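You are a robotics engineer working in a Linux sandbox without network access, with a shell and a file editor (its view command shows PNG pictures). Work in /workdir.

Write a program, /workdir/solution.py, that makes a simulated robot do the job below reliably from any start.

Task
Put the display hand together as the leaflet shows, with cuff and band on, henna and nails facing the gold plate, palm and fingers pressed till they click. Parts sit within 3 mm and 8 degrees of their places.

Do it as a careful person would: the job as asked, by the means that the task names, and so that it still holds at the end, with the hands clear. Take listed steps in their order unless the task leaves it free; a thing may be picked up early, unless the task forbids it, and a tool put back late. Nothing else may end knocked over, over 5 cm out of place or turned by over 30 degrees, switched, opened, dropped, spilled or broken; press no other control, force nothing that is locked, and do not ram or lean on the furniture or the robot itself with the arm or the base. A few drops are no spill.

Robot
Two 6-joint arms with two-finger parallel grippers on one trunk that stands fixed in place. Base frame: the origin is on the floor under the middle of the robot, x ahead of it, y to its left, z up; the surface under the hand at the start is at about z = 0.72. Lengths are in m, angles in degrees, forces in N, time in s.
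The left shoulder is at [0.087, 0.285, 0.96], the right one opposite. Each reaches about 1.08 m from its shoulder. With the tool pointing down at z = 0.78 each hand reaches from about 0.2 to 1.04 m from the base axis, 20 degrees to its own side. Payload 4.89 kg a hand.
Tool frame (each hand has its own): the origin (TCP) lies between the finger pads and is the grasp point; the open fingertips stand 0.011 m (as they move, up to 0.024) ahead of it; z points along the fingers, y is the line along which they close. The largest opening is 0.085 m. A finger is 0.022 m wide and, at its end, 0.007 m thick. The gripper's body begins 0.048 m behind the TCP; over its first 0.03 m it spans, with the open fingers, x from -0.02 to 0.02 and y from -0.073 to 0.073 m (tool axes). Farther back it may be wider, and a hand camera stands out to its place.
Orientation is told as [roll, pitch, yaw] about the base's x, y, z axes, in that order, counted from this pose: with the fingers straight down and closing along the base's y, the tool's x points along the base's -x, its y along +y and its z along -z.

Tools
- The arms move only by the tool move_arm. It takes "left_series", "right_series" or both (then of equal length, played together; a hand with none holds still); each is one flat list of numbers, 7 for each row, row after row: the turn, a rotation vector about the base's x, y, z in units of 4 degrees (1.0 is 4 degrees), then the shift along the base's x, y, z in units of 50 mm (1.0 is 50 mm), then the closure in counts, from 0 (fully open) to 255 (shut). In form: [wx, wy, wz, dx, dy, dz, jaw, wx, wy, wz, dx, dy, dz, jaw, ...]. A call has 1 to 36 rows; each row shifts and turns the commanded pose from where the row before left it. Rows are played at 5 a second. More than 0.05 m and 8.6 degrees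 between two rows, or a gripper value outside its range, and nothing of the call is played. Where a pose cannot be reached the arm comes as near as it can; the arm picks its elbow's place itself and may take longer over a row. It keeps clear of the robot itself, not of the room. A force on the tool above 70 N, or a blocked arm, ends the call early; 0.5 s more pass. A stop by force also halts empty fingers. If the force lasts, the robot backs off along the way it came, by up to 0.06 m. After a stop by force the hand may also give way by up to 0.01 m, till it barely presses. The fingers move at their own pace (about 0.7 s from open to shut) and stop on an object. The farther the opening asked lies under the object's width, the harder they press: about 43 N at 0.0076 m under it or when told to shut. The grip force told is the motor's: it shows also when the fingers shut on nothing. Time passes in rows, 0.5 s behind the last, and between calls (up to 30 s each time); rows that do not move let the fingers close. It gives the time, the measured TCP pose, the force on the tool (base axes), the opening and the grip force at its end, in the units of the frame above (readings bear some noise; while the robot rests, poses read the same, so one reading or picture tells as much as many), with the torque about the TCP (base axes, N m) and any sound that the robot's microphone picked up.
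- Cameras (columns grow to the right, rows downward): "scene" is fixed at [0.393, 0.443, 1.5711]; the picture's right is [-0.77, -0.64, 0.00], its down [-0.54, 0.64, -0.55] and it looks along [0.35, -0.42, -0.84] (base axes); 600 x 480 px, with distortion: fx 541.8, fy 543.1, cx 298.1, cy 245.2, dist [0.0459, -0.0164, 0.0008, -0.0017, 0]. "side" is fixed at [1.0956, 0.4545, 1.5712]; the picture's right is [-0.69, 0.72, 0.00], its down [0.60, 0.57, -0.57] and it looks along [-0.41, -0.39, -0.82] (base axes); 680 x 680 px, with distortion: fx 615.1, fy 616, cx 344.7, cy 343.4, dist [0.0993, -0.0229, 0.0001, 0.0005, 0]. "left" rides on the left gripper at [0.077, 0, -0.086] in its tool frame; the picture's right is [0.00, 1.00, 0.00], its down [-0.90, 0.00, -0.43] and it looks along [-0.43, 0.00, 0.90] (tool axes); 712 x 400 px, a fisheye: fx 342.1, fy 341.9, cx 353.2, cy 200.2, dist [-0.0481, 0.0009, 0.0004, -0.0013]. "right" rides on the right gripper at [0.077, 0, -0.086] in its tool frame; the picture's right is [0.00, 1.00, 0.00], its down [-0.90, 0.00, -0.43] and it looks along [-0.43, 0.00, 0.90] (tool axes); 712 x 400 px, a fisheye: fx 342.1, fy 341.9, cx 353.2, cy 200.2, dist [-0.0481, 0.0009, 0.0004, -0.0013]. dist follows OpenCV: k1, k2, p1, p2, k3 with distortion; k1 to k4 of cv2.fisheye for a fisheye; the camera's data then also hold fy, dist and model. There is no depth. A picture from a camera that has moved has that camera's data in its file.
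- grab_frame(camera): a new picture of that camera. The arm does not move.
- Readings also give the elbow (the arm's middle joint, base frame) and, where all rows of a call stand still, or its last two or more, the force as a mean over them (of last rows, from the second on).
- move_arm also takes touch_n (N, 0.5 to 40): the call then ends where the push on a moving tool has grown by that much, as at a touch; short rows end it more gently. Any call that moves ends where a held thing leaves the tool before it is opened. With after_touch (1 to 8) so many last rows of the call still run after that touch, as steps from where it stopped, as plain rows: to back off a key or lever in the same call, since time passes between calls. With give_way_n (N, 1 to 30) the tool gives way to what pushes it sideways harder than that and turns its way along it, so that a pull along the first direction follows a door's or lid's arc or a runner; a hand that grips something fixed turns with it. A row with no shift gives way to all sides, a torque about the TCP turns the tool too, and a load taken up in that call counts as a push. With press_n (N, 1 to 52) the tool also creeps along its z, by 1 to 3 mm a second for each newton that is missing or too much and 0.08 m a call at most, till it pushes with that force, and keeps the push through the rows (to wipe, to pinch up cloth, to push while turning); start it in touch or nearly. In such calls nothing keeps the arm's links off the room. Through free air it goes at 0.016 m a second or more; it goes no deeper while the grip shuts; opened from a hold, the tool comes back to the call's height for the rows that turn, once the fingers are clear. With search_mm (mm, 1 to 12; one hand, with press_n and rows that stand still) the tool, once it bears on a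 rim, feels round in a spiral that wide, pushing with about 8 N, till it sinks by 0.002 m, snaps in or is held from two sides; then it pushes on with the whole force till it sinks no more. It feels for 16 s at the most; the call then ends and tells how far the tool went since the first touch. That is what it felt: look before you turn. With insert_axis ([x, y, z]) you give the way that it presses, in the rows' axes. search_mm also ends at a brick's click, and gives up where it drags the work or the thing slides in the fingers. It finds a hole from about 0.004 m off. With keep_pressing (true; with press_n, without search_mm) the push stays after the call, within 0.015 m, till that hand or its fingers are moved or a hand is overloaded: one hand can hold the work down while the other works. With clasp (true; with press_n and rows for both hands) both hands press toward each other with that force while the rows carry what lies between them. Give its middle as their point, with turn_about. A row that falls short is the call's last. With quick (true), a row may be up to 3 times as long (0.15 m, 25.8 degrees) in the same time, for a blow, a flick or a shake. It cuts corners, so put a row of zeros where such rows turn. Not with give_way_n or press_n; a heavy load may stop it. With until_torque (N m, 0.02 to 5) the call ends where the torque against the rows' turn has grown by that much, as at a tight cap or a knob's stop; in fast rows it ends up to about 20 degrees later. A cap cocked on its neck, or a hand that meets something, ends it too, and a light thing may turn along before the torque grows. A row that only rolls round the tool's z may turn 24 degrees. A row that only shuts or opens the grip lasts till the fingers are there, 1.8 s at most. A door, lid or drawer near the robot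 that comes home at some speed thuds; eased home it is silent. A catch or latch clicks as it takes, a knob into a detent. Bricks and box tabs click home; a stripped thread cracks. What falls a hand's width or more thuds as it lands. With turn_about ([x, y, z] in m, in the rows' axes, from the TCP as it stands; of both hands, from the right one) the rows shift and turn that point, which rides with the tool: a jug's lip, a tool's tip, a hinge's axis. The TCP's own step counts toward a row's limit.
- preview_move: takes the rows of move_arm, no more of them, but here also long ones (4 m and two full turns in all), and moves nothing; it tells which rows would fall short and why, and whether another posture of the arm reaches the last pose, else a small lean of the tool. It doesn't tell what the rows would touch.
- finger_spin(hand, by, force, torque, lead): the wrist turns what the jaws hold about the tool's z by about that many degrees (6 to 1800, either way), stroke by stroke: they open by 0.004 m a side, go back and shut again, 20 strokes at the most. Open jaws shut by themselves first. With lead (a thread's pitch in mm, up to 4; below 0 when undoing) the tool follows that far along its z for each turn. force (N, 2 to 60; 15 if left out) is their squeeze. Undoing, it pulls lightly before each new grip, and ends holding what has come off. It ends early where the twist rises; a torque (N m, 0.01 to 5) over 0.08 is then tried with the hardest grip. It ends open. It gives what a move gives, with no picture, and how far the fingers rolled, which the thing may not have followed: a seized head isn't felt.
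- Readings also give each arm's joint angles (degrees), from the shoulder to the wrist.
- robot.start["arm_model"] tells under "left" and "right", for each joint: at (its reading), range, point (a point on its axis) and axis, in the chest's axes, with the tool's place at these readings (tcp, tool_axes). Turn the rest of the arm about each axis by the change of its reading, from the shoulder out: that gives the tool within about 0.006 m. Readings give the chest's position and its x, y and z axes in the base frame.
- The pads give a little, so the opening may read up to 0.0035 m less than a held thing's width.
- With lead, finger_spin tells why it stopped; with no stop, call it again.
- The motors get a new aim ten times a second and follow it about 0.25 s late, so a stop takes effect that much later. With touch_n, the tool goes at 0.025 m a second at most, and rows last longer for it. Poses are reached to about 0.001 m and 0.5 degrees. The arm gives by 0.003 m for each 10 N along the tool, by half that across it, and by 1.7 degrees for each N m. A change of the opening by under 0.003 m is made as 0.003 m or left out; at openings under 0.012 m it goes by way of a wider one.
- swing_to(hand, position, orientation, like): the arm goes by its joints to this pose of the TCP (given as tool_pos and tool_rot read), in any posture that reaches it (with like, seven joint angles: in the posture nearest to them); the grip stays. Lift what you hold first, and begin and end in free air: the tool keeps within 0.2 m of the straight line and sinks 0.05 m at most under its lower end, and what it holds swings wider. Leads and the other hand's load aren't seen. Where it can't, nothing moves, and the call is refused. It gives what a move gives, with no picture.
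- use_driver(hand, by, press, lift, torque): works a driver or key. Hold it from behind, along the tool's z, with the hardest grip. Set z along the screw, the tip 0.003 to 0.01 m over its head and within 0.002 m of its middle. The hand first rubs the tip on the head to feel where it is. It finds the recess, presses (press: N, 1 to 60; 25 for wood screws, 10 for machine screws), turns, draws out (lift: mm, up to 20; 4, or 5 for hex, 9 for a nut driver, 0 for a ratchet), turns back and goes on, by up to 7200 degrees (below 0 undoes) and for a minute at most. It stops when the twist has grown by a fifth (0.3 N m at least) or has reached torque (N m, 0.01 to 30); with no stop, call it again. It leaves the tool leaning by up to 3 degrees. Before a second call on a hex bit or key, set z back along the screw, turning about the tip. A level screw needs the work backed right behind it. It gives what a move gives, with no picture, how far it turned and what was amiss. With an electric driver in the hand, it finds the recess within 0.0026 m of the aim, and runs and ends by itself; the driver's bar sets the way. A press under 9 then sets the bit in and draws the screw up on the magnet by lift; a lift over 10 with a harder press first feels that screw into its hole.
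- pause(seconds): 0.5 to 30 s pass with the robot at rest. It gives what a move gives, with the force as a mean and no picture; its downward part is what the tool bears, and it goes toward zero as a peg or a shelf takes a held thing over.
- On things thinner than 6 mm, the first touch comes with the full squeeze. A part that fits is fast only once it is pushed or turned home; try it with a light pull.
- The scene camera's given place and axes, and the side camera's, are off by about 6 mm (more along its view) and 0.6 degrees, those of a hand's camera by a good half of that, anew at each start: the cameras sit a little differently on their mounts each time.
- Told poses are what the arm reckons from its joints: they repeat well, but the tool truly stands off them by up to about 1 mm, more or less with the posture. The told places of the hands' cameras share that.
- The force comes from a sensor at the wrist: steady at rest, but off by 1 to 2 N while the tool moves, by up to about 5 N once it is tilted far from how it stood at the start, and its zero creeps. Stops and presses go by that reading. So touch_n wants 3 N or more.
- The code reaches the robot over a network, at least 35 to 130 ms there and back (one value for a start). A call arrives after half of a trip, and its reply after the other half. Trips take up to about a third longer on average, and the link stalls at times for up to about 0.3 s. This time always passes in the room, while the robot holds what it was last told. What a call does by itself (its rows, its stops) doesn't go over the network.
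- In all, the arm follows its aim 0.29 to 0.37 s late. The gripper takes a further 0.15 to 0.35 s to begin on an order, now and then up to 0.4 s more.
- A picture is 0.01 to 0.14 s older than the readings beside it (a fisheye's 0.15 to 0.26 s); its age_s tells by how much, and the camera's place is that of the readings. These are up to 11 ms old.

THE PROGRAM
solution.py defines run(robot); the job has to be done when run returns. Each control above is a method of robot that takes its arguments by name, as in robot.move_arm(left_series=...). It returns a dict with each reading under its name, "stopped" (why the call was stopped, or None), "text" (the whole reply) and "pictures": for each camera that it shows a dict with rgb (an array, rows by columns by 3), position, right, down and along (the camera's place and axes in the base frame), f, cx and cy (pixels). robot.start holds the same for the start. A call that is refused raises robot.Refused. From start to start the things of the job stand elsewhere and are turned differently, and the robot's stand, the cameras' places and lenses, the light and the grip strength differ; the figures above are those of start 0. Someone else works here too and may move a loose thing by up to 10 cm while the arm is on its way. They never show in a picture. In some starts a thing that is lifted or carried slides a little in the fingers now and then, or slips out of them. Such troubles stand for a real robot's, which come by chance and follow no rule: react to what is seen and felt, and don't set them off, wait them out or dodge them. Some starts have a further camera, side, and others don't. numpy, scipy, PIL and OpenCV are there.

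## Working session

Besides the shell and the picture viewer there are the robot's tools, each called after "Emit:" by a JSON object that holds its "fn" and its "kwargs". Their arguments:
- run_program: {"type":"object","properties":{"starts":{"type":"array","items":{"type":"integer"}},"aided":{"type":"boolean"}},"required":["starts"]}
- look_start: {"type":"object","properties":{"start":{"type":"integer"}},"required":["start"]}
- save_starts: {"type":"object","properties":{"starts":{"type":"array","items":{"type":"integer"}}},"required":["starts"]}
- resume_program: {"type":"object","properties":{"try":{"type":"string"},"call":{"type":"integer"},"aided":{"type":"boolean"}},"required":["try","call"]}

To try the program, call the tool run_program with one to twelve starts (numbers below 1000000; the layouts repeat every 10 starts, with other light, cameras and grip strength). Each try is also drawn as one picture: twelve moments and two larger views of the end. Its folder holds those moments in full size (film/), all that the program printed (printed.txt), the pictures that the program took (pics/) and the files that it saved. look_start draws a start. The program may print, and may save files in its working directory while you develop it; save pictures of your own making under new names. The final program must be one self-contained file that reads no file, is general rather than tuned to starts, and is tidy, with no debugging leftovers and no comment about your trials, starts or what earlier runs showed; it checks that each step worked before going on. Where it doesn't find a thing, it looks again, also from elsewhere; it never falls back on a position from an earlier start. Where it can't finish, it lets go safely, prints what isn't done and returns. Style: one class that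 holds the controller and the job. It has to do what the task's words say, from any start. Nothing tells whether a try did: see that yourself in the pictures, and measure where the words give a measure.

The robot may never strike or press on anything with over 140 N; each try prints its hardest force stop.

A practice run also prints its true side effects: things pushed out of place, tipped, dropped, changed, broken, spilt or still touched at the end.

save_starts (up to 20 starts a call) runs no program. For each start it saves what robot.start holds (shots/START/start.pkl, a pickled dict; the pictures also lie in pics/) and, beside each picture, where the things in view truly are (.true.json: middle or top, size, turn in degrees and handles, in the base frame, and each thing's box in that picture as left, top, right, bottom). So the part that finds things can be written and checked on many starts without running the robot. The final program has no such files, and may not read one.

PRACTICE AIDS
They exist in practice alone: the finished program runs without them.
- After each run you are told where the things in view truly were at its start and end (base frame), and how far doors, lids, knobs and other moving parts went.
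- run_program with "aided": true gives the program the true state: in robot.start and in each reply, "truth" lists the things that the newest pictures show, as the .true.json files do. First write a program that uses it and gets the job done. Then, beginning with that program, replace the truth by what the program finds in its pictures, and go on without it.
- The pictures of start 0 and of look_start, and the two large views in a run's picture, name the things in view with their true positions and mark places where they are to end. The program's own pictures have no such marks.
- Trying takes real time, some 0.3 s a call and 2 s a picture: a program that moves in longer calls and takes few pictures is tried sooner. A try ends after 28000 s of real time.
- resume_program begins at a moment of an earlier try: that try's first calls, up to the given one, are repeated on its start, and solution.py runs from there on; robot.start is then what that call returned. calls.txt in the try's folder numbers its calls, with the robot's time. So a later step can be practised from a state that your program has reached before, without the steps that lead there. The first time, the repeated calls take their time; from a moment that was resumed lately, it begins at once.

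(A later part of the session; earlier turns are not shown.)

```bash
cd /workdir; cat /tmp/g7/a.txt /tmp/g7/b.txt; cat src/a_head.py src/b_init.py src/c_shapes.py
```

```text
43 13 little e999 t-1/91 [0.55, -0.12, 0.73]
43 29 little e999 t-1/91 [0.55, -0.12, 0.73]
43 103 thumb e1 t69/79 [0.38, 0.13, 0.73]
44 102 middle e999 t-1/0 [0.5, 0.24, 0.78]
44 146 middle e999 t-1/0 [0.5, 0.24, 0.78]
44 156 middle e40 t88/0 [0.5, 0.24, 0.78]
44 185 middle e999 t-1/0 [0.5, 0.24, 0.78]
47 59 thumb e22 t0/89 [0.55, 0.24, 0.73]
47 136 thumb e999 t-1/89 [0.55, 0.24, 0.73]; (phantom little)
48 39 palm e10 t83/78 [0.48, 0.2, 0.75]
48 175 (phantom thumb); index e28 t0/92 [0.57, 0.28, 0.73]
53 16 little e999 t-1/91 [0.55, -0.12, 0.73]
53 56 little e999 t-1/91 [0.55, -0.12, 0.73]
63 16 cuff e4 t7/172 [0.42, 0.12, 0.73]; little e999 t-1/91 [0.55, -0.12, 0.73]
63 38 palm e492 t90/90 [0.97, -0.02, 0.74]
64 91 index e999 t-1/0 [0.5, 0.24, 0.78]
64 109 index e999 t-1/0 [0.5, 0.24, 0.78]
64 178 index e999 t-1/0 [0.5, 0.24, 0.78]
42 37 index e999 t-1/91 [0.55, 0.16, 0.73]
43 236 band e540 t10/0 [0.5, 0.23, 0.74]
44 54 thumb e1 t69/89 [0.7, 0.15, 0.74]
44 97 middle e999 t-1/0 [0.5, 0.24, 0.78]
44 115 middle e999 t-1/0 [0.5, 0.24, 0.78]
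44 150 middle e999 t-1/0 [0.5, 0.24, 0.78]
44 181 middle e999 t-1/0 [0.5, 0.24, 0.78]; band e2 t5/31 [0.55, 0.17, 0.73]
44 189 middle e37 t88/0 [0.5, 0.24, 0.78]; band e482 t0/90 [0.55, 0.17, 0.73]
47 64 thumb e999 t-1/89 [0.55, 0.24, 0.73]
48 119 (phantom thumb); index e999 t-1/92 [0.57, 0.28, 0.73]
48 144 (phantom thumb)
Traceback (most recent call last):
  File "/tmp/g7/g7.py", line 14, in <module>
    try: d,f,txt=replay(run,i)
                 ~~~~~~^^^^^^^
  File "/tmp/g7/g4.py", line 8, in replay
    d.found=[]; d.log=lambda *a: d.found.append(a); t=time.time(); d.survey(f.views); out=[]
                                                                   ~~~~~~~~^^^^^^^^^
  File "/tmp/g7/sol.py", line 985, in survey
    self.find_stand(views, before.get("stand"))
    ~~~~~~~~~~~~~~~^^^^^^^^^^^^^^^^^^^^^^^^^^^^
  File "/tmp/g7/sol.py", line 974, in find_stand
    self.find_parts(views, ["stand"])
    ~~~~~~~~~~~~~~~^^^^^^^^^^^^^^^^^^
  File "/tmp/g7/sol.py", line 954, in find_parts
    base = [self.base_map(views, grid, height) if self.fitted else 0 for height in SLICES]
            ~~~~~~~~~~~~~^^^^^^^^^^^^^^^^^^^^^
  File "/tmp/g7/sol.py", line 744, in base_map
    colours, weights = self.plan_view(views, grid[over][None], height + BASE - FELT)
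                       ~~~~~~~~~~~~~~^^^^^^^^^^^^^^^^^^^^^^^^^^^^^^^^^^^^^^^^^^^^^^^
  File "/tmp/g7/sol.py", line 731, in plan_view
    colours.append(self.colours(view, pixels))
                   ~~~~~~~~~~~~^^^^^^^^^^^^^^
  File "/tmp/g7/sol.py", line 269, in colours
    return cv2.remap(view.image, pixels.astype(np.float32), None, cv2.INTER_LINEAR)
           ~~~~~~~~~^^^^^^^^^^^^^^^^^^^^^^^^^^^^^^^^^^^^^^^^^^^^^^^^^^^^^^^^^^^^^^^
cv2.error: OpenCV(4.12.0) /io/opencv/modules/imgproc/src/imgwarp.cpp:1703: error: (-215:Assertion failed) !_map1.empty() in function 'remap'

"""Puts the display hand together: cuff, palm, thumb, four fingers, band.

The hand cameras calibrate themselves, and parts are found and measured by fitting their shapes to the pictures'
edges. The left arm sets the stand where both arms reach it, fetches the parts and watches from the side; the right
arm fits them from above and presses them home. After any trouble the table is surveyed anew and the step repeated.

Poses are 4 x 4 matrices in metres. In a part's own frame z is up, -y faces the gold plate, and the thumb is at -x.
"""
from functools import partial
from itertools import combinations, islice, product
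from types import SimpleNamespace as Record

import cv2
import numpy as np
from numpy.linalg import inv, norm
from scipy.optimize import least_squares, linear_sum_assignment
from scipy.spatial import cKDTree
from scipy.spatial.transform import Rotation

MM = 0.001
X, Y, Z = np.eye(3)
HANDS = ("left", "right")
TRIES = 7
FIXED = 0.01  # the slack of a measure that a fit is not to change

# The robot: the left arm's foot (the right arm is its mirror image), and the opening for some closure counts.
ARM_FOOT = np.array([0.06, 0.42, 0.96])
MIRROR = {"left": np.eye(4), "right": np.diag([1.0, -1, 1, 1])}
OPENINGS, CLOSURES = (0, 0.0089, 0.0185, 0.0318, 0.0522, 0.0725, 0.0851), (255, 230, 200, 160, 100, 40, 0)
WIDE = 0.085

# The kit's shapes in mm. A finger has a length, a bend, a seat on the palm (x, z) and a hue of its nail (degrees).
FINGERS = {
    "thumb": Record(length=59, bend=20, seat=(-56, 30), nail=-15),
    "index": Record(length=73, bend=0, seat=(-31.5, 78), nail=15),
    "middle": Record(length=82, bend=0, seat=(-10.5, 78), nail=165),
    "ring": Record(length=76, bend=0, seat=(10.5, 78), nail=65),
    "little": Record(length=61, bend=0, seat=(31.5, 78), nail=55),
}
PARTS, HOOPS = ("cuff", "palm", *FINGERS, "band"), ("cuff", "band")
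PALM_OUTLINE = [(23, 0), (36, 18), (43, 46), (43, 78), (-43, 78),
                (-43, 30), (-67.5, 30), (-65.8, 19), (-42, 7), (-23, 0)]
NAIL_SIZE, NAIL_PLACE = (5.55, 3, 9.5), (0, -4.45, 0.25)
WOOD_HUE = (0.12, -0.2)
BARE, WOOD, MARK, METAL, LIT = range(5)

# How wide things are in the jaws; how high (mm) an upright one is pinched, and how far the pads reach below that.
WIDTHS = {"stand": 0.0467, "cuff": 0.06, "band": 0.0215, "post": 0.02, "palm": 0.024, "collar": 0.018, "shaft": 0.015}
HOLDS = {"stand": (53, 13), "palm": (62, 15), "cuff": (9, 7), "band": (4.5, 3.3), "post": (-4, 4)}

# Heights: of the board's felt, of the band's post on it, of the stand's base, of a part that hangs over its support.
FELT, POST, BASE, HOVER = 0.007, 0.01, 0.02, 0.016
RIM = 0.012  # the width of the board's wooden rim

# Both arms work well on the stand near BENCH, and on a loose part near SHELF.
BENCH, SHELF = (0.46, 0.27), (0.56, 0.1)

# The spots of the table that each camera looks at for an overview: x, y, and the azimuth and dip of its view.
# In later surveys the right camera looks behind what stands on the bench.
SIGHTS = {
    "left": [(0.45, 0.25, -70, 80), (0.45, -0.02, -125, 65), (0.62, -0.02, -90, 85), (0.75, -0.1, -100, 60),
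             (0.95, -0.08, -55, 60), (1.0, 0.1, -15, 68), (0.72, 0.03, 0, 62), (0.72, 0.2, 30, 80)],
    "right": [(0.7, -0.05, 10, 55), (0.7, -0.15, -40, 55), (0.65, -0.12, -85, 65), (0.6, 0, 0, 85),
              (0.55, 0.05, 80, 75)],
}
BEHIND = [(0.48, 0.24, 105, 60), (0.44, 0.24, 60, 60)]

# Pictures are mapped onto this part of the table, in cells of this size, at two heights.
WORK_AREA = ((0.22, -0.26), (1.22, 0.44))
CELL = 0.002
SLICES = (0.013, 0.05)


def unit(v):
    v = np.asarray(v, float)
    return v / (norm(v, axis=-1, keepdims=True) + 1e-12)


def frame(origin, z, x):
    """The pose at origin whose z axis is z and whose x axis comes nearest to x."""
    z = unit(z)
    y = unit(np.cross(z, x))
    pose = np.eye(4)
    pose[:3] = np.column_stack([np.cross(y, z), y, z, origin])
    return pose


def shift(by):
    pose = np.eye(4)
    pose[:3, 3] = by
    return pose


def turn(degrees, about=(0, 0, 0)):
    """The turn by a rotation vector, given in degrees, about a point."""
    pose = np.eye(4)
    pose[:3, :3] = Rotation.from_rotvec(degrees, degrees=True).as_matrix()
    pose[:3, 3] = about - pose[:3, :3] @ about
    return pose


def turn_between(a, b):
    return Rotation.from_matrix(b[:3, :3] @ a[:3, :3].T).as_rotvec(degrees=True)


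def apply(pose, points):
    return np.asarray(points) @ pose[:3, :3].T + pose[:3, 3]


def heading(azimuth, dip=0):
    azimuth, dip = np.radians([azimuth, dip])
    return np.array([np.cos(azimuth) * np.cos(dip), np.sin(azimuth) * np.cos(dip), -np.sin(dip)])


class DisplayHand:
    """The controller and the job."""

    def __init__(self, robot):
        self.robot = robot
        self.reading = robot.start
        self.shapes = self.kit()
        self.cube = self.mesh([self.block((0, 0, 0), (1, 1, 1))]).triangles / MM
        self.closure = dict.fromkeys(HANDS, 0.0)
        self.held = dict.fromkeys(HANDS)
        self.mounts = {hand: inv(self.tool(hand)) @ self.told_camera(robot.start["pictures"][hand]) for hand in HANDS}
        self.corrections = {hand: np.eye(4) for hand in HANDS}
        self.gains = {hand: np.ones(3, np.float32) for hand in HANDS}
        self.table = 0.72
        self.poses = {}
        self.pegs = []
        self.board = None
        self.leaflet = self.clutter = np.zeros((0, 4))
        self.fitted = {}
        self.tries = 0
        self.chance = np.random.default_rng(0)
        self.clicked = False

    # ---- Shapes: each is a list of solids, and a solid is a stack of rings (mm) with a finish between each two ----

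    @staticmethod
    def lathe(profile, finish=WOOD, at=(0, 0, 0), sides=24):
        angles = np.arange(sides) * 2 * np.pi / sides
        rings = [np.column_stack([r * np.cos(angles), r * np.sin(angles), np.full(sides, z)]) for r, z in profile]
        return np.array(rings) + at, finish

    @staticmethod
    def slab(outline, low, high, bevel=0.0, finish=WOOD):
        """A prism over an anticlockwise outline, with its edges rounded by bevel."""
        corners = np.array(outline, float)
        sides = unit(np.roll(corners, -1, 0) - corners)
        inward = sides[:, ::-1] * [-1, 1]
        before = np.roll(inward, 1, 0)
        mitre = (inward + before) / (1 + np.sum(inward * before, 1, keepdims=True))
        steps = [(1, 0), (0.3, 0.3), (0, 1)] if bevel else [(0, 0)]
        levels = [(corners + a * bevel * mitre, low + b * bevel) for a, b in steps]
        levels += [(corners + a * bevel * mitre, high - b * bevel) for a, b in steps[::-1]]
        middle = np.broadcast_to(corners.mean(0), corners.shape)
        levels = [(middle, low), *levels, (middle, high)]
        return np.array([np.column_stack([ring, np.full(len(ring), z)]) for ring, z in levels]), finish

    @classmethod
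    def block(cls, low, high, bevel=0.0, finish=BARE):
        outline = [(low[0], low[1]), (high[0], low[1]), (high[0], high[1]), (low[0], high[1])]
        return cls.slab(outline, low[2], high[2], bevel, finish)

    @staticmethod
    def mesh(solids):
        """Triangles, points on the surface, and points along the edges with the faces on either side."""
        triangles, skin, edges = [], [], []
        for rings, finish in solids:
            here = rings * MM
            ahead = np.roll(here, -1, 1)
            a, b, c, d = here[:-1], ahead[:-1], ahead[1:], here[1:]
            triangles += [np.stack(three, 2).reshape(-1, 3, 3) for three in ((a, b, c), (a, c, d))]
            finish = np.broadcast_to(np.reshape(finish, (-1, 1, 1)), (*a.shape[:2], 1))
            face = np.concatenate([unit(np.cross(c - a, d - b)), finish], 2)
            edges.append(np.concatenate([a, d, np.roll(face, 1, 1), face], 2).reshape(-1, 14))
            edges.append(np.concatenate([b[1:], a[1:], face[:-1], face[1:]], 2).reshape(-1, 14))
            for p, q, r, s in zip(*(corner.reshape(-1, 3) for corner in (a, b, c, d))):
                u = np.linspace(0, 1, int(max(norm(q - p), norm(r - s)) / (3 * MM)) + 2)[:, None, None]
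                v = np.linspace(0, 1, int(max(norm(s - p), norm(r - q)) / (3 * MM)) + 2)[:, None]
                skin.append(((p + u * (q - p)) * (1 - v) + (s + u * (r - s)) * v).reshape(-1, 3))
        triangles, skin, edges = np.vstack(triangles), np.vstack(skin), np.vstack(edges)
        area = norm(np.cross(triangles[:, 1] - triangles[:, 0], triangles[:, 2] - triangles[:, 0]), axis=1)
        counts = np.ceil(norm(edges[:, 3:6] - edges[:, :3], axis=1) / (2 * MM)).astype(int)
        share = np.concatenate([(np.arange(n) + 0.5) / max(n, 1) for n in counts])[:, None]
        edges = np.repeat(edges, counts, 0)
        way = edges[:, 3:6] - edges[:, :3]
        low, high = skin.min(0), skin.max(0)
        return Record(triangles=triangles[area > 1e-10], low=low, high=high, middle=(low + high) / 2,
                      round=np.ptp([*high[:2], *-low[:2]]) < 0.1 * MM,
                      skin=skin[np.unique(np.round(skin / (3 * MM)), axis=0, return_index=True)[1]],
                      points=edges[:, :3] + share * way, tangents=unit(way),
                      lengths=norm(way, axis=1) / np.repeat(counts, counts),
                      normals=np.stack([edges[:, 6:9], edges[:, 10:13]], 1), finishes=edges[:, [9, 13]])

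    def finger_solids(self, finger):
        neck = finger.length - 8.4
        heights = [16 + (finger.length - 16) * share for share in (0, 0.36, 0.396, 0.615, 0.651)]
        shaft = [(np.interp(z, [16, neck], [8.05, 6.9]), z) for z in heights]
        dome = [(6.9 * np.cos(a), neck + 7.6 * np.sin(a)) for a in np.linspace(0, np.pi / 2, 6)]
        rings, _ = self.lathe([(0, 0.4), (9.2, 0.4), (9.2, 16), *shaft, *dome])
        rings[4:] = apply(turn(-finger.bend * Y, 16 * Z), rings[4:])
        return [(rings, [WOOD] * 4 + [MARK, WOOD, MARK] + [WOOD] * 6)]

    def kit(self):
        def pin(radius, x, z):
            profile = [(radius + 0.3, 0.05), (radius, 0.05), (radius, 10.5), (radius - 0.8, 12), (0, 12)]
            return self.lathe(profile, [WOOD, METAL, METAL, METAL], (x, 0, z), 16)

        def hoop(inner, outer, height, sides):
            mid = (inner + outer) / 2
            profile = [(mid, 0), (outer, 0), (outer, height), (inner, height), (inner, 0), (mid, 0)]
            return [self.lathe(profile, [WOOD, WOOD, LIT, WOOD, WOOD], sides=sides)]

        body, _ = self.slab(PALM_OUTLINE, -12, 12, bevel=2.5)
        body[[0, -1], :, 1] = 24
        solids = {name: self.finger_solids(finger) for name, finger in FINGERS.items()}
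        solids["palm"] = [(apply(turn(90 * X), body), WOOD)] + [pin(3, *finger.seat) for finger in FINGERS.values()]
        wrist = self.lathe([(25, 20.05), (24.2, 20.05), (22.5, 65.7), (0, 66)], [MARK, WOOD, LIT], sides=48)
        base = self.block((-59.6, -49.6, 0.5), (59.6, 49.6, 20), 2, WOOD)
        solids["stand"] = [base, wrist, pin(3.5, -11.5, 66), pin(3.5, 11.5, 66)]
        solids["cuff"] = hoop(26.3, 29.9, 15.5, 48)
        solids["band"] = hoop(8.5, 10.7, 8, 24)
        solids["peg"] = [self.lathe([(0, 0), (3, 0), (3, 11), (2, 12), (0, 12)], sides=16)]
        solids["post"] = [self.lathe([(0, -10), (10, -10), (10, 0), (6, 0), (6, 5), (0, 5)])]
        solids["pads"] = [self.block((-11.8, y, -27.9), (10.2, y + 7.5, 9.6)) for y in (-50.05, 42.55)]
        return {name: self.mesh(parts) for name, parts in solids.items()}

    @staticmethod
    def tip(width):
        """How far the fingertips stand ahead of the TCP at an opening."""
        return np.sqrt(0.057 ** 2 - (width / 2 - 0.0063) ** 2) - 0.033

    def gripper_boxes(self, width):
        """Boxes (low and high corner, tool frame) that hold the gripper; the first two are its pads."""
        gap, tip = width / 2 / MM, self.tip(width) / MM
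        jaw = [[(-11, gap, tip - 37.5), (11, gap + 7.5, tip)],
               [(-8, gap + 7, tip - 38), (8, gap + 14, tip - 5)],
               [(-19.5, gap + 1, tip - 58), (19.5, gap + 31, tip - 38)],
               [(-19.5, min(gap, 8), -96), (19.5, 63 + gap / 4, tip - 58)]]
        boxes = [np.sort(np.multiply(box, [1, side, 1]), 0) for box in jaw for side in (1, -1)]
        boxes += [[(-25, -40, -80), (25, 40, -48)], [(-38, -38, -200), (38, 38, -80)],
                  [(-56, -19, -123), (-30, 19, -79)], [(38, -10, -128), (66, 10, -102)],
                  [(62, -20, -119), (101, 20, -87)]]
        return np.array(boxes, float) * MM
```

```bash
cd /workdir; cat src/h_find.py
```

```text
    # ---- Finding the parts ----

    def plan_view(self, views, grid, height):
        """The colours that the views show on a level grid over the table, and how much each of them counts."""
        points = np.dstack([grid, np.full(grid.shape[:2], self.table + height)])
        colours, weights = [], []
        for view in views:
            eye, pixels = view.pose[:3, 3], self.project(view, points)
            steepness = unit(eye - points)[..., 2]
            seen = self.framed(view, pixels) & (steepness > 0.5)
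            batches = np.array_split(points[seen], 20)
            seen[seen] = ~np.concatenate([self.hidden(eye, batch, view.screens) for batch in batches])
            colours.append(self.colours(view, pixels))
            weights.append(seen * steepness ** 2 + 1e-9)
        return np.array(colours), np.array(weights)

    def wood_map(self, views, grid, height, tint, least):
        """Near 1 where all views show wood or gold at that height, near 0 where their tint is no more than least."""
        colours, weights = self.plan_view(views, grid, height)
        wood = np.clip((tint(colours) - least) / 0.22, 0.03, 1)
        return (np.average(np.sqrt(wood), 0, weights) ** 2 * (weights.sum(0) > 0.01)).astype(np.float32)

    @staticmethod
    def grid(low, high, cell):
        return np.dstack(np.meshgrid(np.arange(low[0], high[0], cell), np.arange(low[1], high[1], cell)))

    def balance(self, hand, views):
        """Sets the camera's colour gains so that the table comes out grey."""
        colours, weights = self.plan_view(views, self.grid(*WORK_AREA, 0.01), 0)
        colours = colours[(weights > 0.01) & (colours.max(-1) < 248)]
        table = np.median(colours[colours.mean(1) > np.percentile(colours.mean(1), 65)], 0)
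        gains = (table.mean() / table).astype(np.float32)
        self.gains[hand] = self.gains[hand] * gains
        for view in views:
            view.image = view.image * gains

    def find_board(self, views):
        grid = self.grid(*WORK_AREA, 2 * CELL)
        colours, weights = self.plan_view(views, grid, FELT)
        blue = (self.warmth(colours) < -0.3) & (colours[..., 2] > 1.2 * colours[..., 1])
        blue = (np.average(blue, 0, weights) > 0.5) & (weights.sum(0) > 0.01)
        count, labels, stats, _ = cv2.connectedComponentsWithStats(blue.astype(np.uint8))
        if count < 2:
            raise RuntimeError("the board is not to be seen")
        middle, size, angle = cv2.minAreaRect(grid[labels == 1 + stats[1:, -1].argmax()].astype(np.float32))
        angle = (angle + 90 * (size[0] >= size[1])) % 180 - 90
        pose = shift((*middle, self.table)) @ turn(angle * Z)
        if "post" in self.poses:
            self.poses["post"] = pose @ inv(self.board.pose) @ self.poses["post"]
        home = self.board.home if self.board else pose
        self.board = Record(pose=pose, half=np.sort(size)[::-1] / 2 + RIM, home=home)

    def off_board(self, points):
        """How far points lie beside the board; negative over it."""
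        return (np.abs(apply(inv(self.board.pose), points)[..., :2]) - self.board.half).max(-1)

    def over_base(self, points):
        if "stand" not in self.poses:
            return np.zeros(np.shape(points)[:-1], bool)
        return (np.abs(apply(inv(self.poses["stand"]), points)[..., :2]) < self.shapes["stand"].high[:2]).all(-1)

    def level(self, name, points):
        """The height of what a part would rest on at these points: table, felt or the stand's base."""
        return self.table + FELT * (self.off_board(points) < 0) + BASE * (name != "stand") * self.over_base(points)

    def rested(self, name, pose):
        """The pose, set upright and raised or lowered onto its support where it is all but so."""
        shape = self.shapes[name]
        levels = self.level(name, apply(pose, shape.skin))
        if np.ptp(levels) > 0:
            return pose
        if pose[2, 2] > 0.997:
            pose = frame(apply(pose, shape.middle), Z, pose[:3, 0]) @ shift(-shape.middle)
        gap = apply(pose, shape.skin)[:, 2].min() - levels[0]
        if name == "band" and gap > POST / 2:
            gap -= POST
        return shift(-gap * Z) @ pose if abs(gap) < 3 * MM else pose

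    def find_leaflet(self, points):
        """The leaning sheet among the points that were seen in two views, as balls."""
        points = points[(np.abs(points - (0.75, 0, self.table + 0.25)) < (0.5, 0.45, 0.17)).all(1)]
        best = points[:0]
        for a, b, c in np.random.default_rng(0).choice(points, (300, 3)) if len(points) else []:
            normal = unit(np.cross(b - a, c - a))
            flat = points[np.abs((points - a) @ normal) < 3 * MM]
            if norm(normal[:2]) > 0.4 and len(flat) > len(best):
                best = flat
        if len(best) < 50:
            raise RuntimeError("the leaflet is not to be seen")
        sheet = best[cKDTree(best).query(best, 6)[0][:, -1] < 0.03]
        normal = np.linalg.svd(sheet - sheet.mean(0), full_matrices=False)[2][2]
        normal *= np.sign(normal[2])
        plane = frame(sheet.mean(0), normal, np.cross(Z, normal))
        spread = apply(inv(plane), sheet)
        foot = (self.table - plane[2, 3]) / plane[2, 1]
        face = self.grid((spread[:, 0].min() - 0.02, foot), spread.max(0)[:2] + (0.02, 0.04), 0.008).reshape(-1, 2)
        return self.balls(apply(plane, np.column_stack([face, np.full(len(face), -0.004)])), 0.006)

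    def map_clutter(self, views):
        """The leaflet, the board's rim and, as low columns, whatever else stands beside the board."""
        grid = self.grid(*WORK_AREA, 0.01)
        colours, weights = self.plan_view(views, grid, 0.045)
        spots = np.dstack([grid, np.full(grid.shape[:2], self.table)])
        self.clutter = self.leaflet
        strange = ((np.average(np.abs(self.warmth(colours)) > 0.3, 0, weights) > 0.6) & (weights.sum(0) > 0.01)
                   & (self.off_board(spots) > 0.01) & (cKDTree(self.things()[:, :2]).query(grid)[0] > 0.02))
        strange = cv2.dilate(cv2.erode(strange.astype(np.uint8), np.ones((5, 5))), np.ones((3, 3))) > 0
        columns = self.balls([spots[strange] + up * Z for up in (0.02, 0.035, 0.05)], 0.008)
        corners = np.array([(1, 1, 1), (-1, 1, 1), (-1, -1, 1), (1, -1, 1)]) * [*self.board.half + MM, FELT - 2.5 * MM]
        rim = self.balls(apply(self.board.pose, np.linspace(corners, np.roll(corners, 1, 0), 120)))
        self.clutter = np.vstack([self.leaflet, columns, rim])

    def rests(self, name):
        """The ways in which a part lies or stands: its pose over the support, and the turns that tell it apart."""
        around = range(0, 360, 10)
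        if name == "thumb":
            ways = [(89, 13, around), (-89, -13, around), (110, -90, around), (0, 0, around[::3])]
        elif name in FINGERS:
            ways = [(92, 0, around), (0, 0, [0])]
        elif name == "palm":
            ways = [(tip, 0, range(0, 360, 8)) for tip in (90, -90, 0)]
        elif name in HOOPS:
            ways = [(0, 0, [0]), (90, 0, around[:18])]
        else:
            ways = [(0, 0, range(0, 180, 5) if name == "stand" else [0])]
        for tip, roll, yaws in ways:
            pose = turn(tip * X) @ turn(roll * Z) @ shift(-self.shapes[name].middle)
            yield shift(-apply(pose, self.shapes[name].skin)[:, 2].min() * Z) @ pose, yaws

    def footprint(self, name, pose, corner, size, above):
        mask = np.zeros(size, np.uint8)
        triangles = apply(pose, self.shapes[name].triangles)
        for triangle in triangles[triangles[..., 2].max(1) > above]:
            cv2.fillConvexPoly(mask, np.int32((triangle[:, :2] - corner) / CELL * 16), 1, shift=4)
        return mask

    def guesses(self, name, grid, maps):
        """The resting poses whose footprint stands out best in the low or the high wood map."""
        half = int(norm(self.shapes[name].high - self.shapes[name].low) / 2 / CELL) + 5
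        for rest, yaws in self.rests(name):
            upright = rest[2, 2] > 0.9 and name in (*FINGERS, "palm")
            mask = self.footprint(name, rest, -half * CELL, (2 * half + 1,) * 2, SLICES[1] - FELT if upright else -1)
            core = mask if name == "cuff" else cv2.erode(mask, cv2.getStructuringElement(cv2.MORPH_CROSS, (3, 3)))
            border = cv2.dilate(mask, cv2.getStructuringElement(cv2.MORPH_ELLIPSE, (7, 7))) - mask
            if name == "band":
                cv2.circle(border, (half, half), 5, 0, -1)
            template = np.float32(core / core.sum() - border / border.sum())
            turns = [cv2.getRotationMatrix2D((half, half), -yaw, 1) for yaw in yaws]
            turned = [cv2.warpAffine(template, matrix, mask.shape) for matrix in turns]
            scores = np.array([cv2.filter2D(maps[int(upright)], -1, kernel) for kernel in turned])
            for _ in range({"stand": 4, "peg": 14}.get(name, 9)):
                k, row, column = np.unravel_index(scores.argmax(), scores.shape)
                if scores[k, row, column] < 0.12:
                    break
                spot = np.array([*grid[row, column], 0])
                pose = shift(spot + self.level(name, spot) * Z) @ turn(yaws[k] * Z)
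                variants = [np.eye(4)]
                at_post = norm((self.poses.get("post", pose) - pose)[:2, 3]) < 0.02
                if name == "band" and rest[2, 2] > 0.9 and at_post:
                    variants.append(shift(POST * Z))
                elif name in FINGERS and not upright:
                    variants.append(turn(180 * Z))
                for variant in variants:
                    yield scores[k, row, column], pose @ variant @ rest
                alike = np.cos(np.radians(np.array(yaws) - yaws[k])) > (0.9 if name == "palm" else -2)
                scores[alike[:, None, None] & (norm(grid - spot[:2], axis=2) < 0.014)] = 0

    def candidates(self, name, views, grid, maps, screens=()):
        """Fitted poses of a part with their scores; a hoop is less likely to stand on its edge than to lie."""
        shape = self.shapes[name]
        for contrast, guess in self.guesses(name, grid, maps):
            middle = apply(guess, shape.middle)
            near = [view for view in views if self.framed(view, self.project(view, middle), 15)
                    and not self.hidden(view.pose[:3, 3], middle[None], view.screens)]
            near.sort(key=lambda view: norm(view.pose[:3, 3] - middle))
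            slack = (3, 3, 0.1, 0.1, 0.1, 0.1) if name == "peg" else (4, 4, 2, 4, 4, 8)
            pose, share = self.fit(shape, guess, near[:4], slack, (9, 7, 4, 3)[name != "palm":], screens)
            if name in FINGERS and share > 0.35:
                pose, agreement = self.face_nail(name, pose, near[:4])
                share += 0.15 * agreement
            elif name == "band" and self.raised(pose):
                share *= self.gilded(pose, near[:4])
            odds = 0.7 if name in HOOPS and guess[2, 2] < 0.9 else 1
            yield Record(name=name, pose=pose, share=share, score=odds * (share + 0.5 * contrast))

    def raised(self, pose):
        """Whether a band with this pose is as high over the board as on its post."""
        return self.off_board(pose[:3, 3]) < 0 and pose[2, 2] > 0.9 and pose[2, 3] > self.table + FELT + POST / 2

    def gilded(self, pose, views):
        """Whether the views show gold where a band with this pose would be, which tells it from its bare post."""
        rims = product(range(0, 360, 10), ((9.6, 8), (10.7, 6), (10.7, 2)))
        points, colours = apply(pose, [(radius * heading(angle) + z * Z) * MM for angle, (radius, z) in rims]), []
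        for view in views:
            pixels = self.project(view, points)
            triangles = np.vstack([view.screens, apply(pose, self.shapes["band"].triangles)])
            seen = self.framed(view, pixels) & ~self.hidden(view.pose[:3, 3], points, triangles)
            colours += list(self.colours(view, pixels[None])[0, seen])
        return bool(colours) and np.median([(green + 12) / (blue + 12) for _, green, blue in colours]) > 1.035

    def unexplained(self, wood):
        """A wood map without the parts that have been found; others may lie on the stand's base."""
        for name, pose in self.placed(["post", *self.fitted]).items():
            above = pose[2, 3] + BASE + MM if name == "stand" else 0
            wood = wood * (cv2.dilate(self.footprint(name, pose, WORK_AREA[0], wood.shape, above), None) == 0)
        return wood

    def allot(self, found):
        """Of candidates for several parts, those that suit best together, one part to a spot; then all the others."""
        found = sorted((each for each in found if each.share > 0.4 and not self.overlaps(each.name, each.pose)),
                       key=lambda each: -each.score)
        middles = np.array([apply(each.pose, self.shapes[each.name].middle) for each in found])
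        scores, best = np.zeros((len(self.shapes), len(found))), {}
        for each, middle in zip(found, middles):
            cell = list(self.shapes).index(each.name), np.argmax(norm(middles - middle, axis=1) < 0.012)
            scores[cell] = best.setdefault(cell, each).score
        chosen = [best[cell] for cell in zip(*linear_sum_assignment(scores, maximize=True)) if cell in best]
        return sorted(chosen, key=lambda each: -each.score) + found

    def find_parts(self, views, names):
        """Finds the named parts in pictures of the whole table, the large ones first; no two may overlap."""
        grid = self.grid(*WORK_AREA, CELL)
        free = cKDTree(self.leaflet[self.leaflet[:, 2] > self.table + 0.015, :2]).query(grid)[0] > 0.006
        spots, tint = np.dstack([grid, 0 * free]), self.warmth if "stand" in names else self.blondness
        off_rim = self.off_board(spots) + RIM / 2
        slices = [(SLICES[0] + (BASE - FELT) * self.over_base(spots), np.where(off_rim < -RIM, -0.2, 0.05)),
                  (SLICES[1], 0.05)]
        maps = [self.wood_map(views, grid, height, tint, least) * free for height, least in slices]
        maps[0][np.abs(off_rim) < RIM / 2 + CELL] *= 0.4
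        for group in (["stand"], ["palm"], ["cuff", *FINGERS], ["band"]):
            left_over = [self.unexplained(wood) for wood in maps]
            found = [each for name in group if name in names for each in self.candidates(name, views, grid, left_over)]
            for each in self.allot(found):
                if each.name not in self.poses and not self.overlaps(each.name, each.pose):
                    self.poses[each.name] = self.rested(each.name, each.pose)
                    self.log("found", each.name, each.pose, each.share, each.score)

    def find_stand(self, views, before):
        """Finds the stand, first where it was before; if it was moved, it is taken to be turned as little as can be."""
        if before is None:
            self.find_parts(views, ["stand"])
            return self.face_plate(views)
        self.poses["stand"] = before
        self.poses["stand"], share = self.fit(self.shapes["stand"], before, views, (4, 4, FIXED, FIXED, FIXED, 4),
                                              screens=self.screens(["stand"]))
        self.log("stand", "stand", self.poses["stand"], share)
        if share < 0.45:
            del self.poses["stand"]
            self.find_parts(views, ["stand"])
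            if self.place("stand")[:3, 0] @ before[:3, 0] < 0:
                self.poses["stand"] = self.poses["stand"] @ turn(180 * Z)

    def survey(self, views=None):
        """Finds everything on the table anew."""
        if not views:
            views = self.overview("left", SIGHTS["left"]) + self.overview("right", BEHIND)
        self.find_board(views)
        before, self.poses = self.poses, {name: self.poses[name] for name in self.poses.keys() & {"post"}}
        try:
            self.find_stand(views, before.get("stand"))
        except RuntimeError:
            self.poses = before
            raise
        for view, name in product(views, self.fitted):
            bounds = np.array([[self.shapes[name].low, self.shapes[name].high]])
            view.screens = np.vstack([view.screens, self.box_triangles(self.place(name), bounds)])
        self.find_parts(views, [name for name in PARTS if name not in self.fitted])
        self.find_pegs(views)
        for name in list(self.poses):
            self.note_holder(name)
        self.map_clutter(views)

    def note_holder(self, name):
        """A band that lies raised over the board tells where its post is, and a finger that stands there, its peg."""
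        pose = self.poses[name]
        if name in FINGERS and self.upright(name) and self.off_board(pose[:3, 3]) < 0:
            self.pegs.append(pose)
        elif name == "band" and self.raised(pose):
            self.poses["post"] = shift(pose[:3, 3])

    def find_pegs(self, views):
        grid = self.grid(*WORK_AREA, CELL)
        wood = self.unexplained(self.wood_map(views, grid, SLICES[0], self.warmth, -0.25))
        wood[self.off_board(np.dstack([grid, wood])) > -0.015] = 0
        found = self.candidates("peg", views, grid, [wood], self.screens())
        self.pegs = [each.pose for each in found if each.score > 0.7 and not self.overlaps("peg", each.pose)]

    def screens(self, but=()):
        return [apply(pose, self.shapes[name].triangles) for name, pose in self.placed(but).items()]

    def face_plate(self, views):
        """Turns the stand's pose round if the gold plate is on its other side. Tells whether the views show that."""
        evidence = 0
        for view, (sign, yaw) in product(views, ((1, 0), (-1, 180))):
            pose = self.place("stand") @ turn(yaw * Z)
            points = apply(pose, [[(x * MM, -0.05, z * MM) for x in range(-50, 51, 2)] for z in (8, 10, 12)])
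            pixels = self.project(view, points)
            squareness = unit(points[1, 25] - view.pose[:3, 3]) @ pose[:3, 1]
            covered = self.hidden(view.pose[:3, 3], points[1], view.screens).any()
            if squareness > 0.15 and self.framed(view, pixels).all() and not covered:
                colours = self.colours(view, pixels).mean(0)
                yellow = (colours[:, 1] - colours[:, 2]) / (colours.sum(1) + 15)
                evidence += sign * squareness * (yellow[16:35].mean() - yellow[np.r_[:8, -8:0]].mean() - 0.04)
        if evidence < 0:
            self.poses["stand"] = self.poses["stand"] @ turn(180 * Z)
        return abs(evidence) > 0.01

    @staticmethod
    def nail_likeness(colours, name):
        """How surely colours are those of a finger's nail, by their hue as it departs from the wood's."""
        hue = np.log((colours[..., ::2] + 12) / (colours[..., 1:2] + 12)) - WOOD_HUE
        way = heading(FINGERS[name].nail)[:2]
        return np.clip((hue @ way - 0.2) / 0.25, 0, 1) * np.clip((unit(hue) @ way - 0.8) / 0.1, 0, 1)

    def fingertip_sights(self, end, views):
        """Rays at a fingertip (point in mm and way, in the tip's frame), their colours and where they meet wood."""
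        window, sights = self.grid((-0.012,) * 2, (0.012,) * 2, 0.4 * MM), []
        for view in views:
            eye = view.pose[:3, 3]
            points = end[:3, 3] + window @ frame(eye, end[:3, 3] - eye, view.pose[:3, 0])[:3, :2].T
            pixels = self.project(view, points)
            seen = self.framed(view, pixels)
            seen[seen] = ~self.hidden(eye, points[seen], view.screens)
            sights.append((points[seen], unit(points[seen] - eye), self.colours(view, pixels)[seen]))
        points, ways, colours = map(np.concatenate, zip(*sights))
        points, ways, wood = apply(inv(end), points) / MM, ways @ end[:3, :3], np.full(len(points), -40.0)
        for _ in range(40):
            at = points + wood[:, None] * ways
            wood += np.minimum(norm(np.maximum(at * [1, 1, 0.91], [-np.inf, -np.inf, 0]), axis=1) - 6.95, 5)
        return points, ways, colours, wood

    def face_nail(self, name, pose, views):
        """Rolls a finger's pose till its nail covers the nail-coloured pixels. Returns it and how well they agree."""
        finger = FINGERS[name]
        end = pose @ turn(-finger.bend * Y, 0.016 * Z) @ shift((finger.length - 8.4) * MM * Z)
        points, ways, colours, wood = self.fingertip_sights(end, views)

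        def nail(roll):
            local = np.diag(1 / np.append(NAIL_SIZE, 1)) @ inv(turn(roll * Z) @ shift(NAIL_PLACE))
            start, way = apply(local, points), ways @ local[:3, :3].T
            a, b = np.sum(way * way, 1), np.sum(start * way, 1)
            inside = 1 - np.sum(start * start, 1) + b * b / a
            entry = -b / a - np.sqrt(np.maximum(inside, 0) / a)
            return np.clip(0.5 + 3 * inside, 0, 1) * np.clip(0.5 + 3 * (wood - entry), 0, 1)

        covers = {roll: nail(roll) for roll in range(-180, 180, 6) if abs(roll) < 30 or not finger.bend}
        likeness = self.nail_likeness(colours, name) * np.max(list(covers.values()), 0)
        agreement, roll = max((2 * cover @ likeness / (cover @ cover + likeness @ likeness + 10), roll)
                              for roll, cover in covers.items())
        if agreement < 0.25:
            return pose, agreement
        # The border between varnish and wood tells the roll best, whatever is behind the finger.
        weights = np.where(wood < 15, 1, 0.03)
        pure = [np.average(colours, 0, weights * share + 1e-9)
                for share in (covers[roll] * likeness, (1 - covers[roll]) * (1 - likeness) * (wood < 15))]
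        amounts = np.maximum(colours @ np.linalg.pinv(pure), 1e-6)
        varnish = np.where(wood < 15, amounts[:, 0] / amounts.sum(1), likeness)
        roll = min(roll + np.arange(-12, 12.1, 0.5), key=lambda roll: weights @ (nail(roll) - varnish) ** 2)
        return end @ turn(roll * Z) @ inv(end) @ pose, agreement

    def overlaps(self, name, pose):
        """Whether a part with this pose would take up the room of another thing; lying on top of that is all right."""
        mine = apply(pose, self.shapes[name].skin)
        others = np.vstack([mine[:0], *(apply(at, self.shapes[other].skin) for other, at in self.placed().items())])
        others = others[(others[:, 2] > mine[:, 2].min() + 3 * MM) & (others[:, 2] < mine[:, 2].max() + 0.02)]
        return np.mean(cKDTree(others[:, :2]).query(mine[:, :2])[0] < 2 * MM) > 0.3
```

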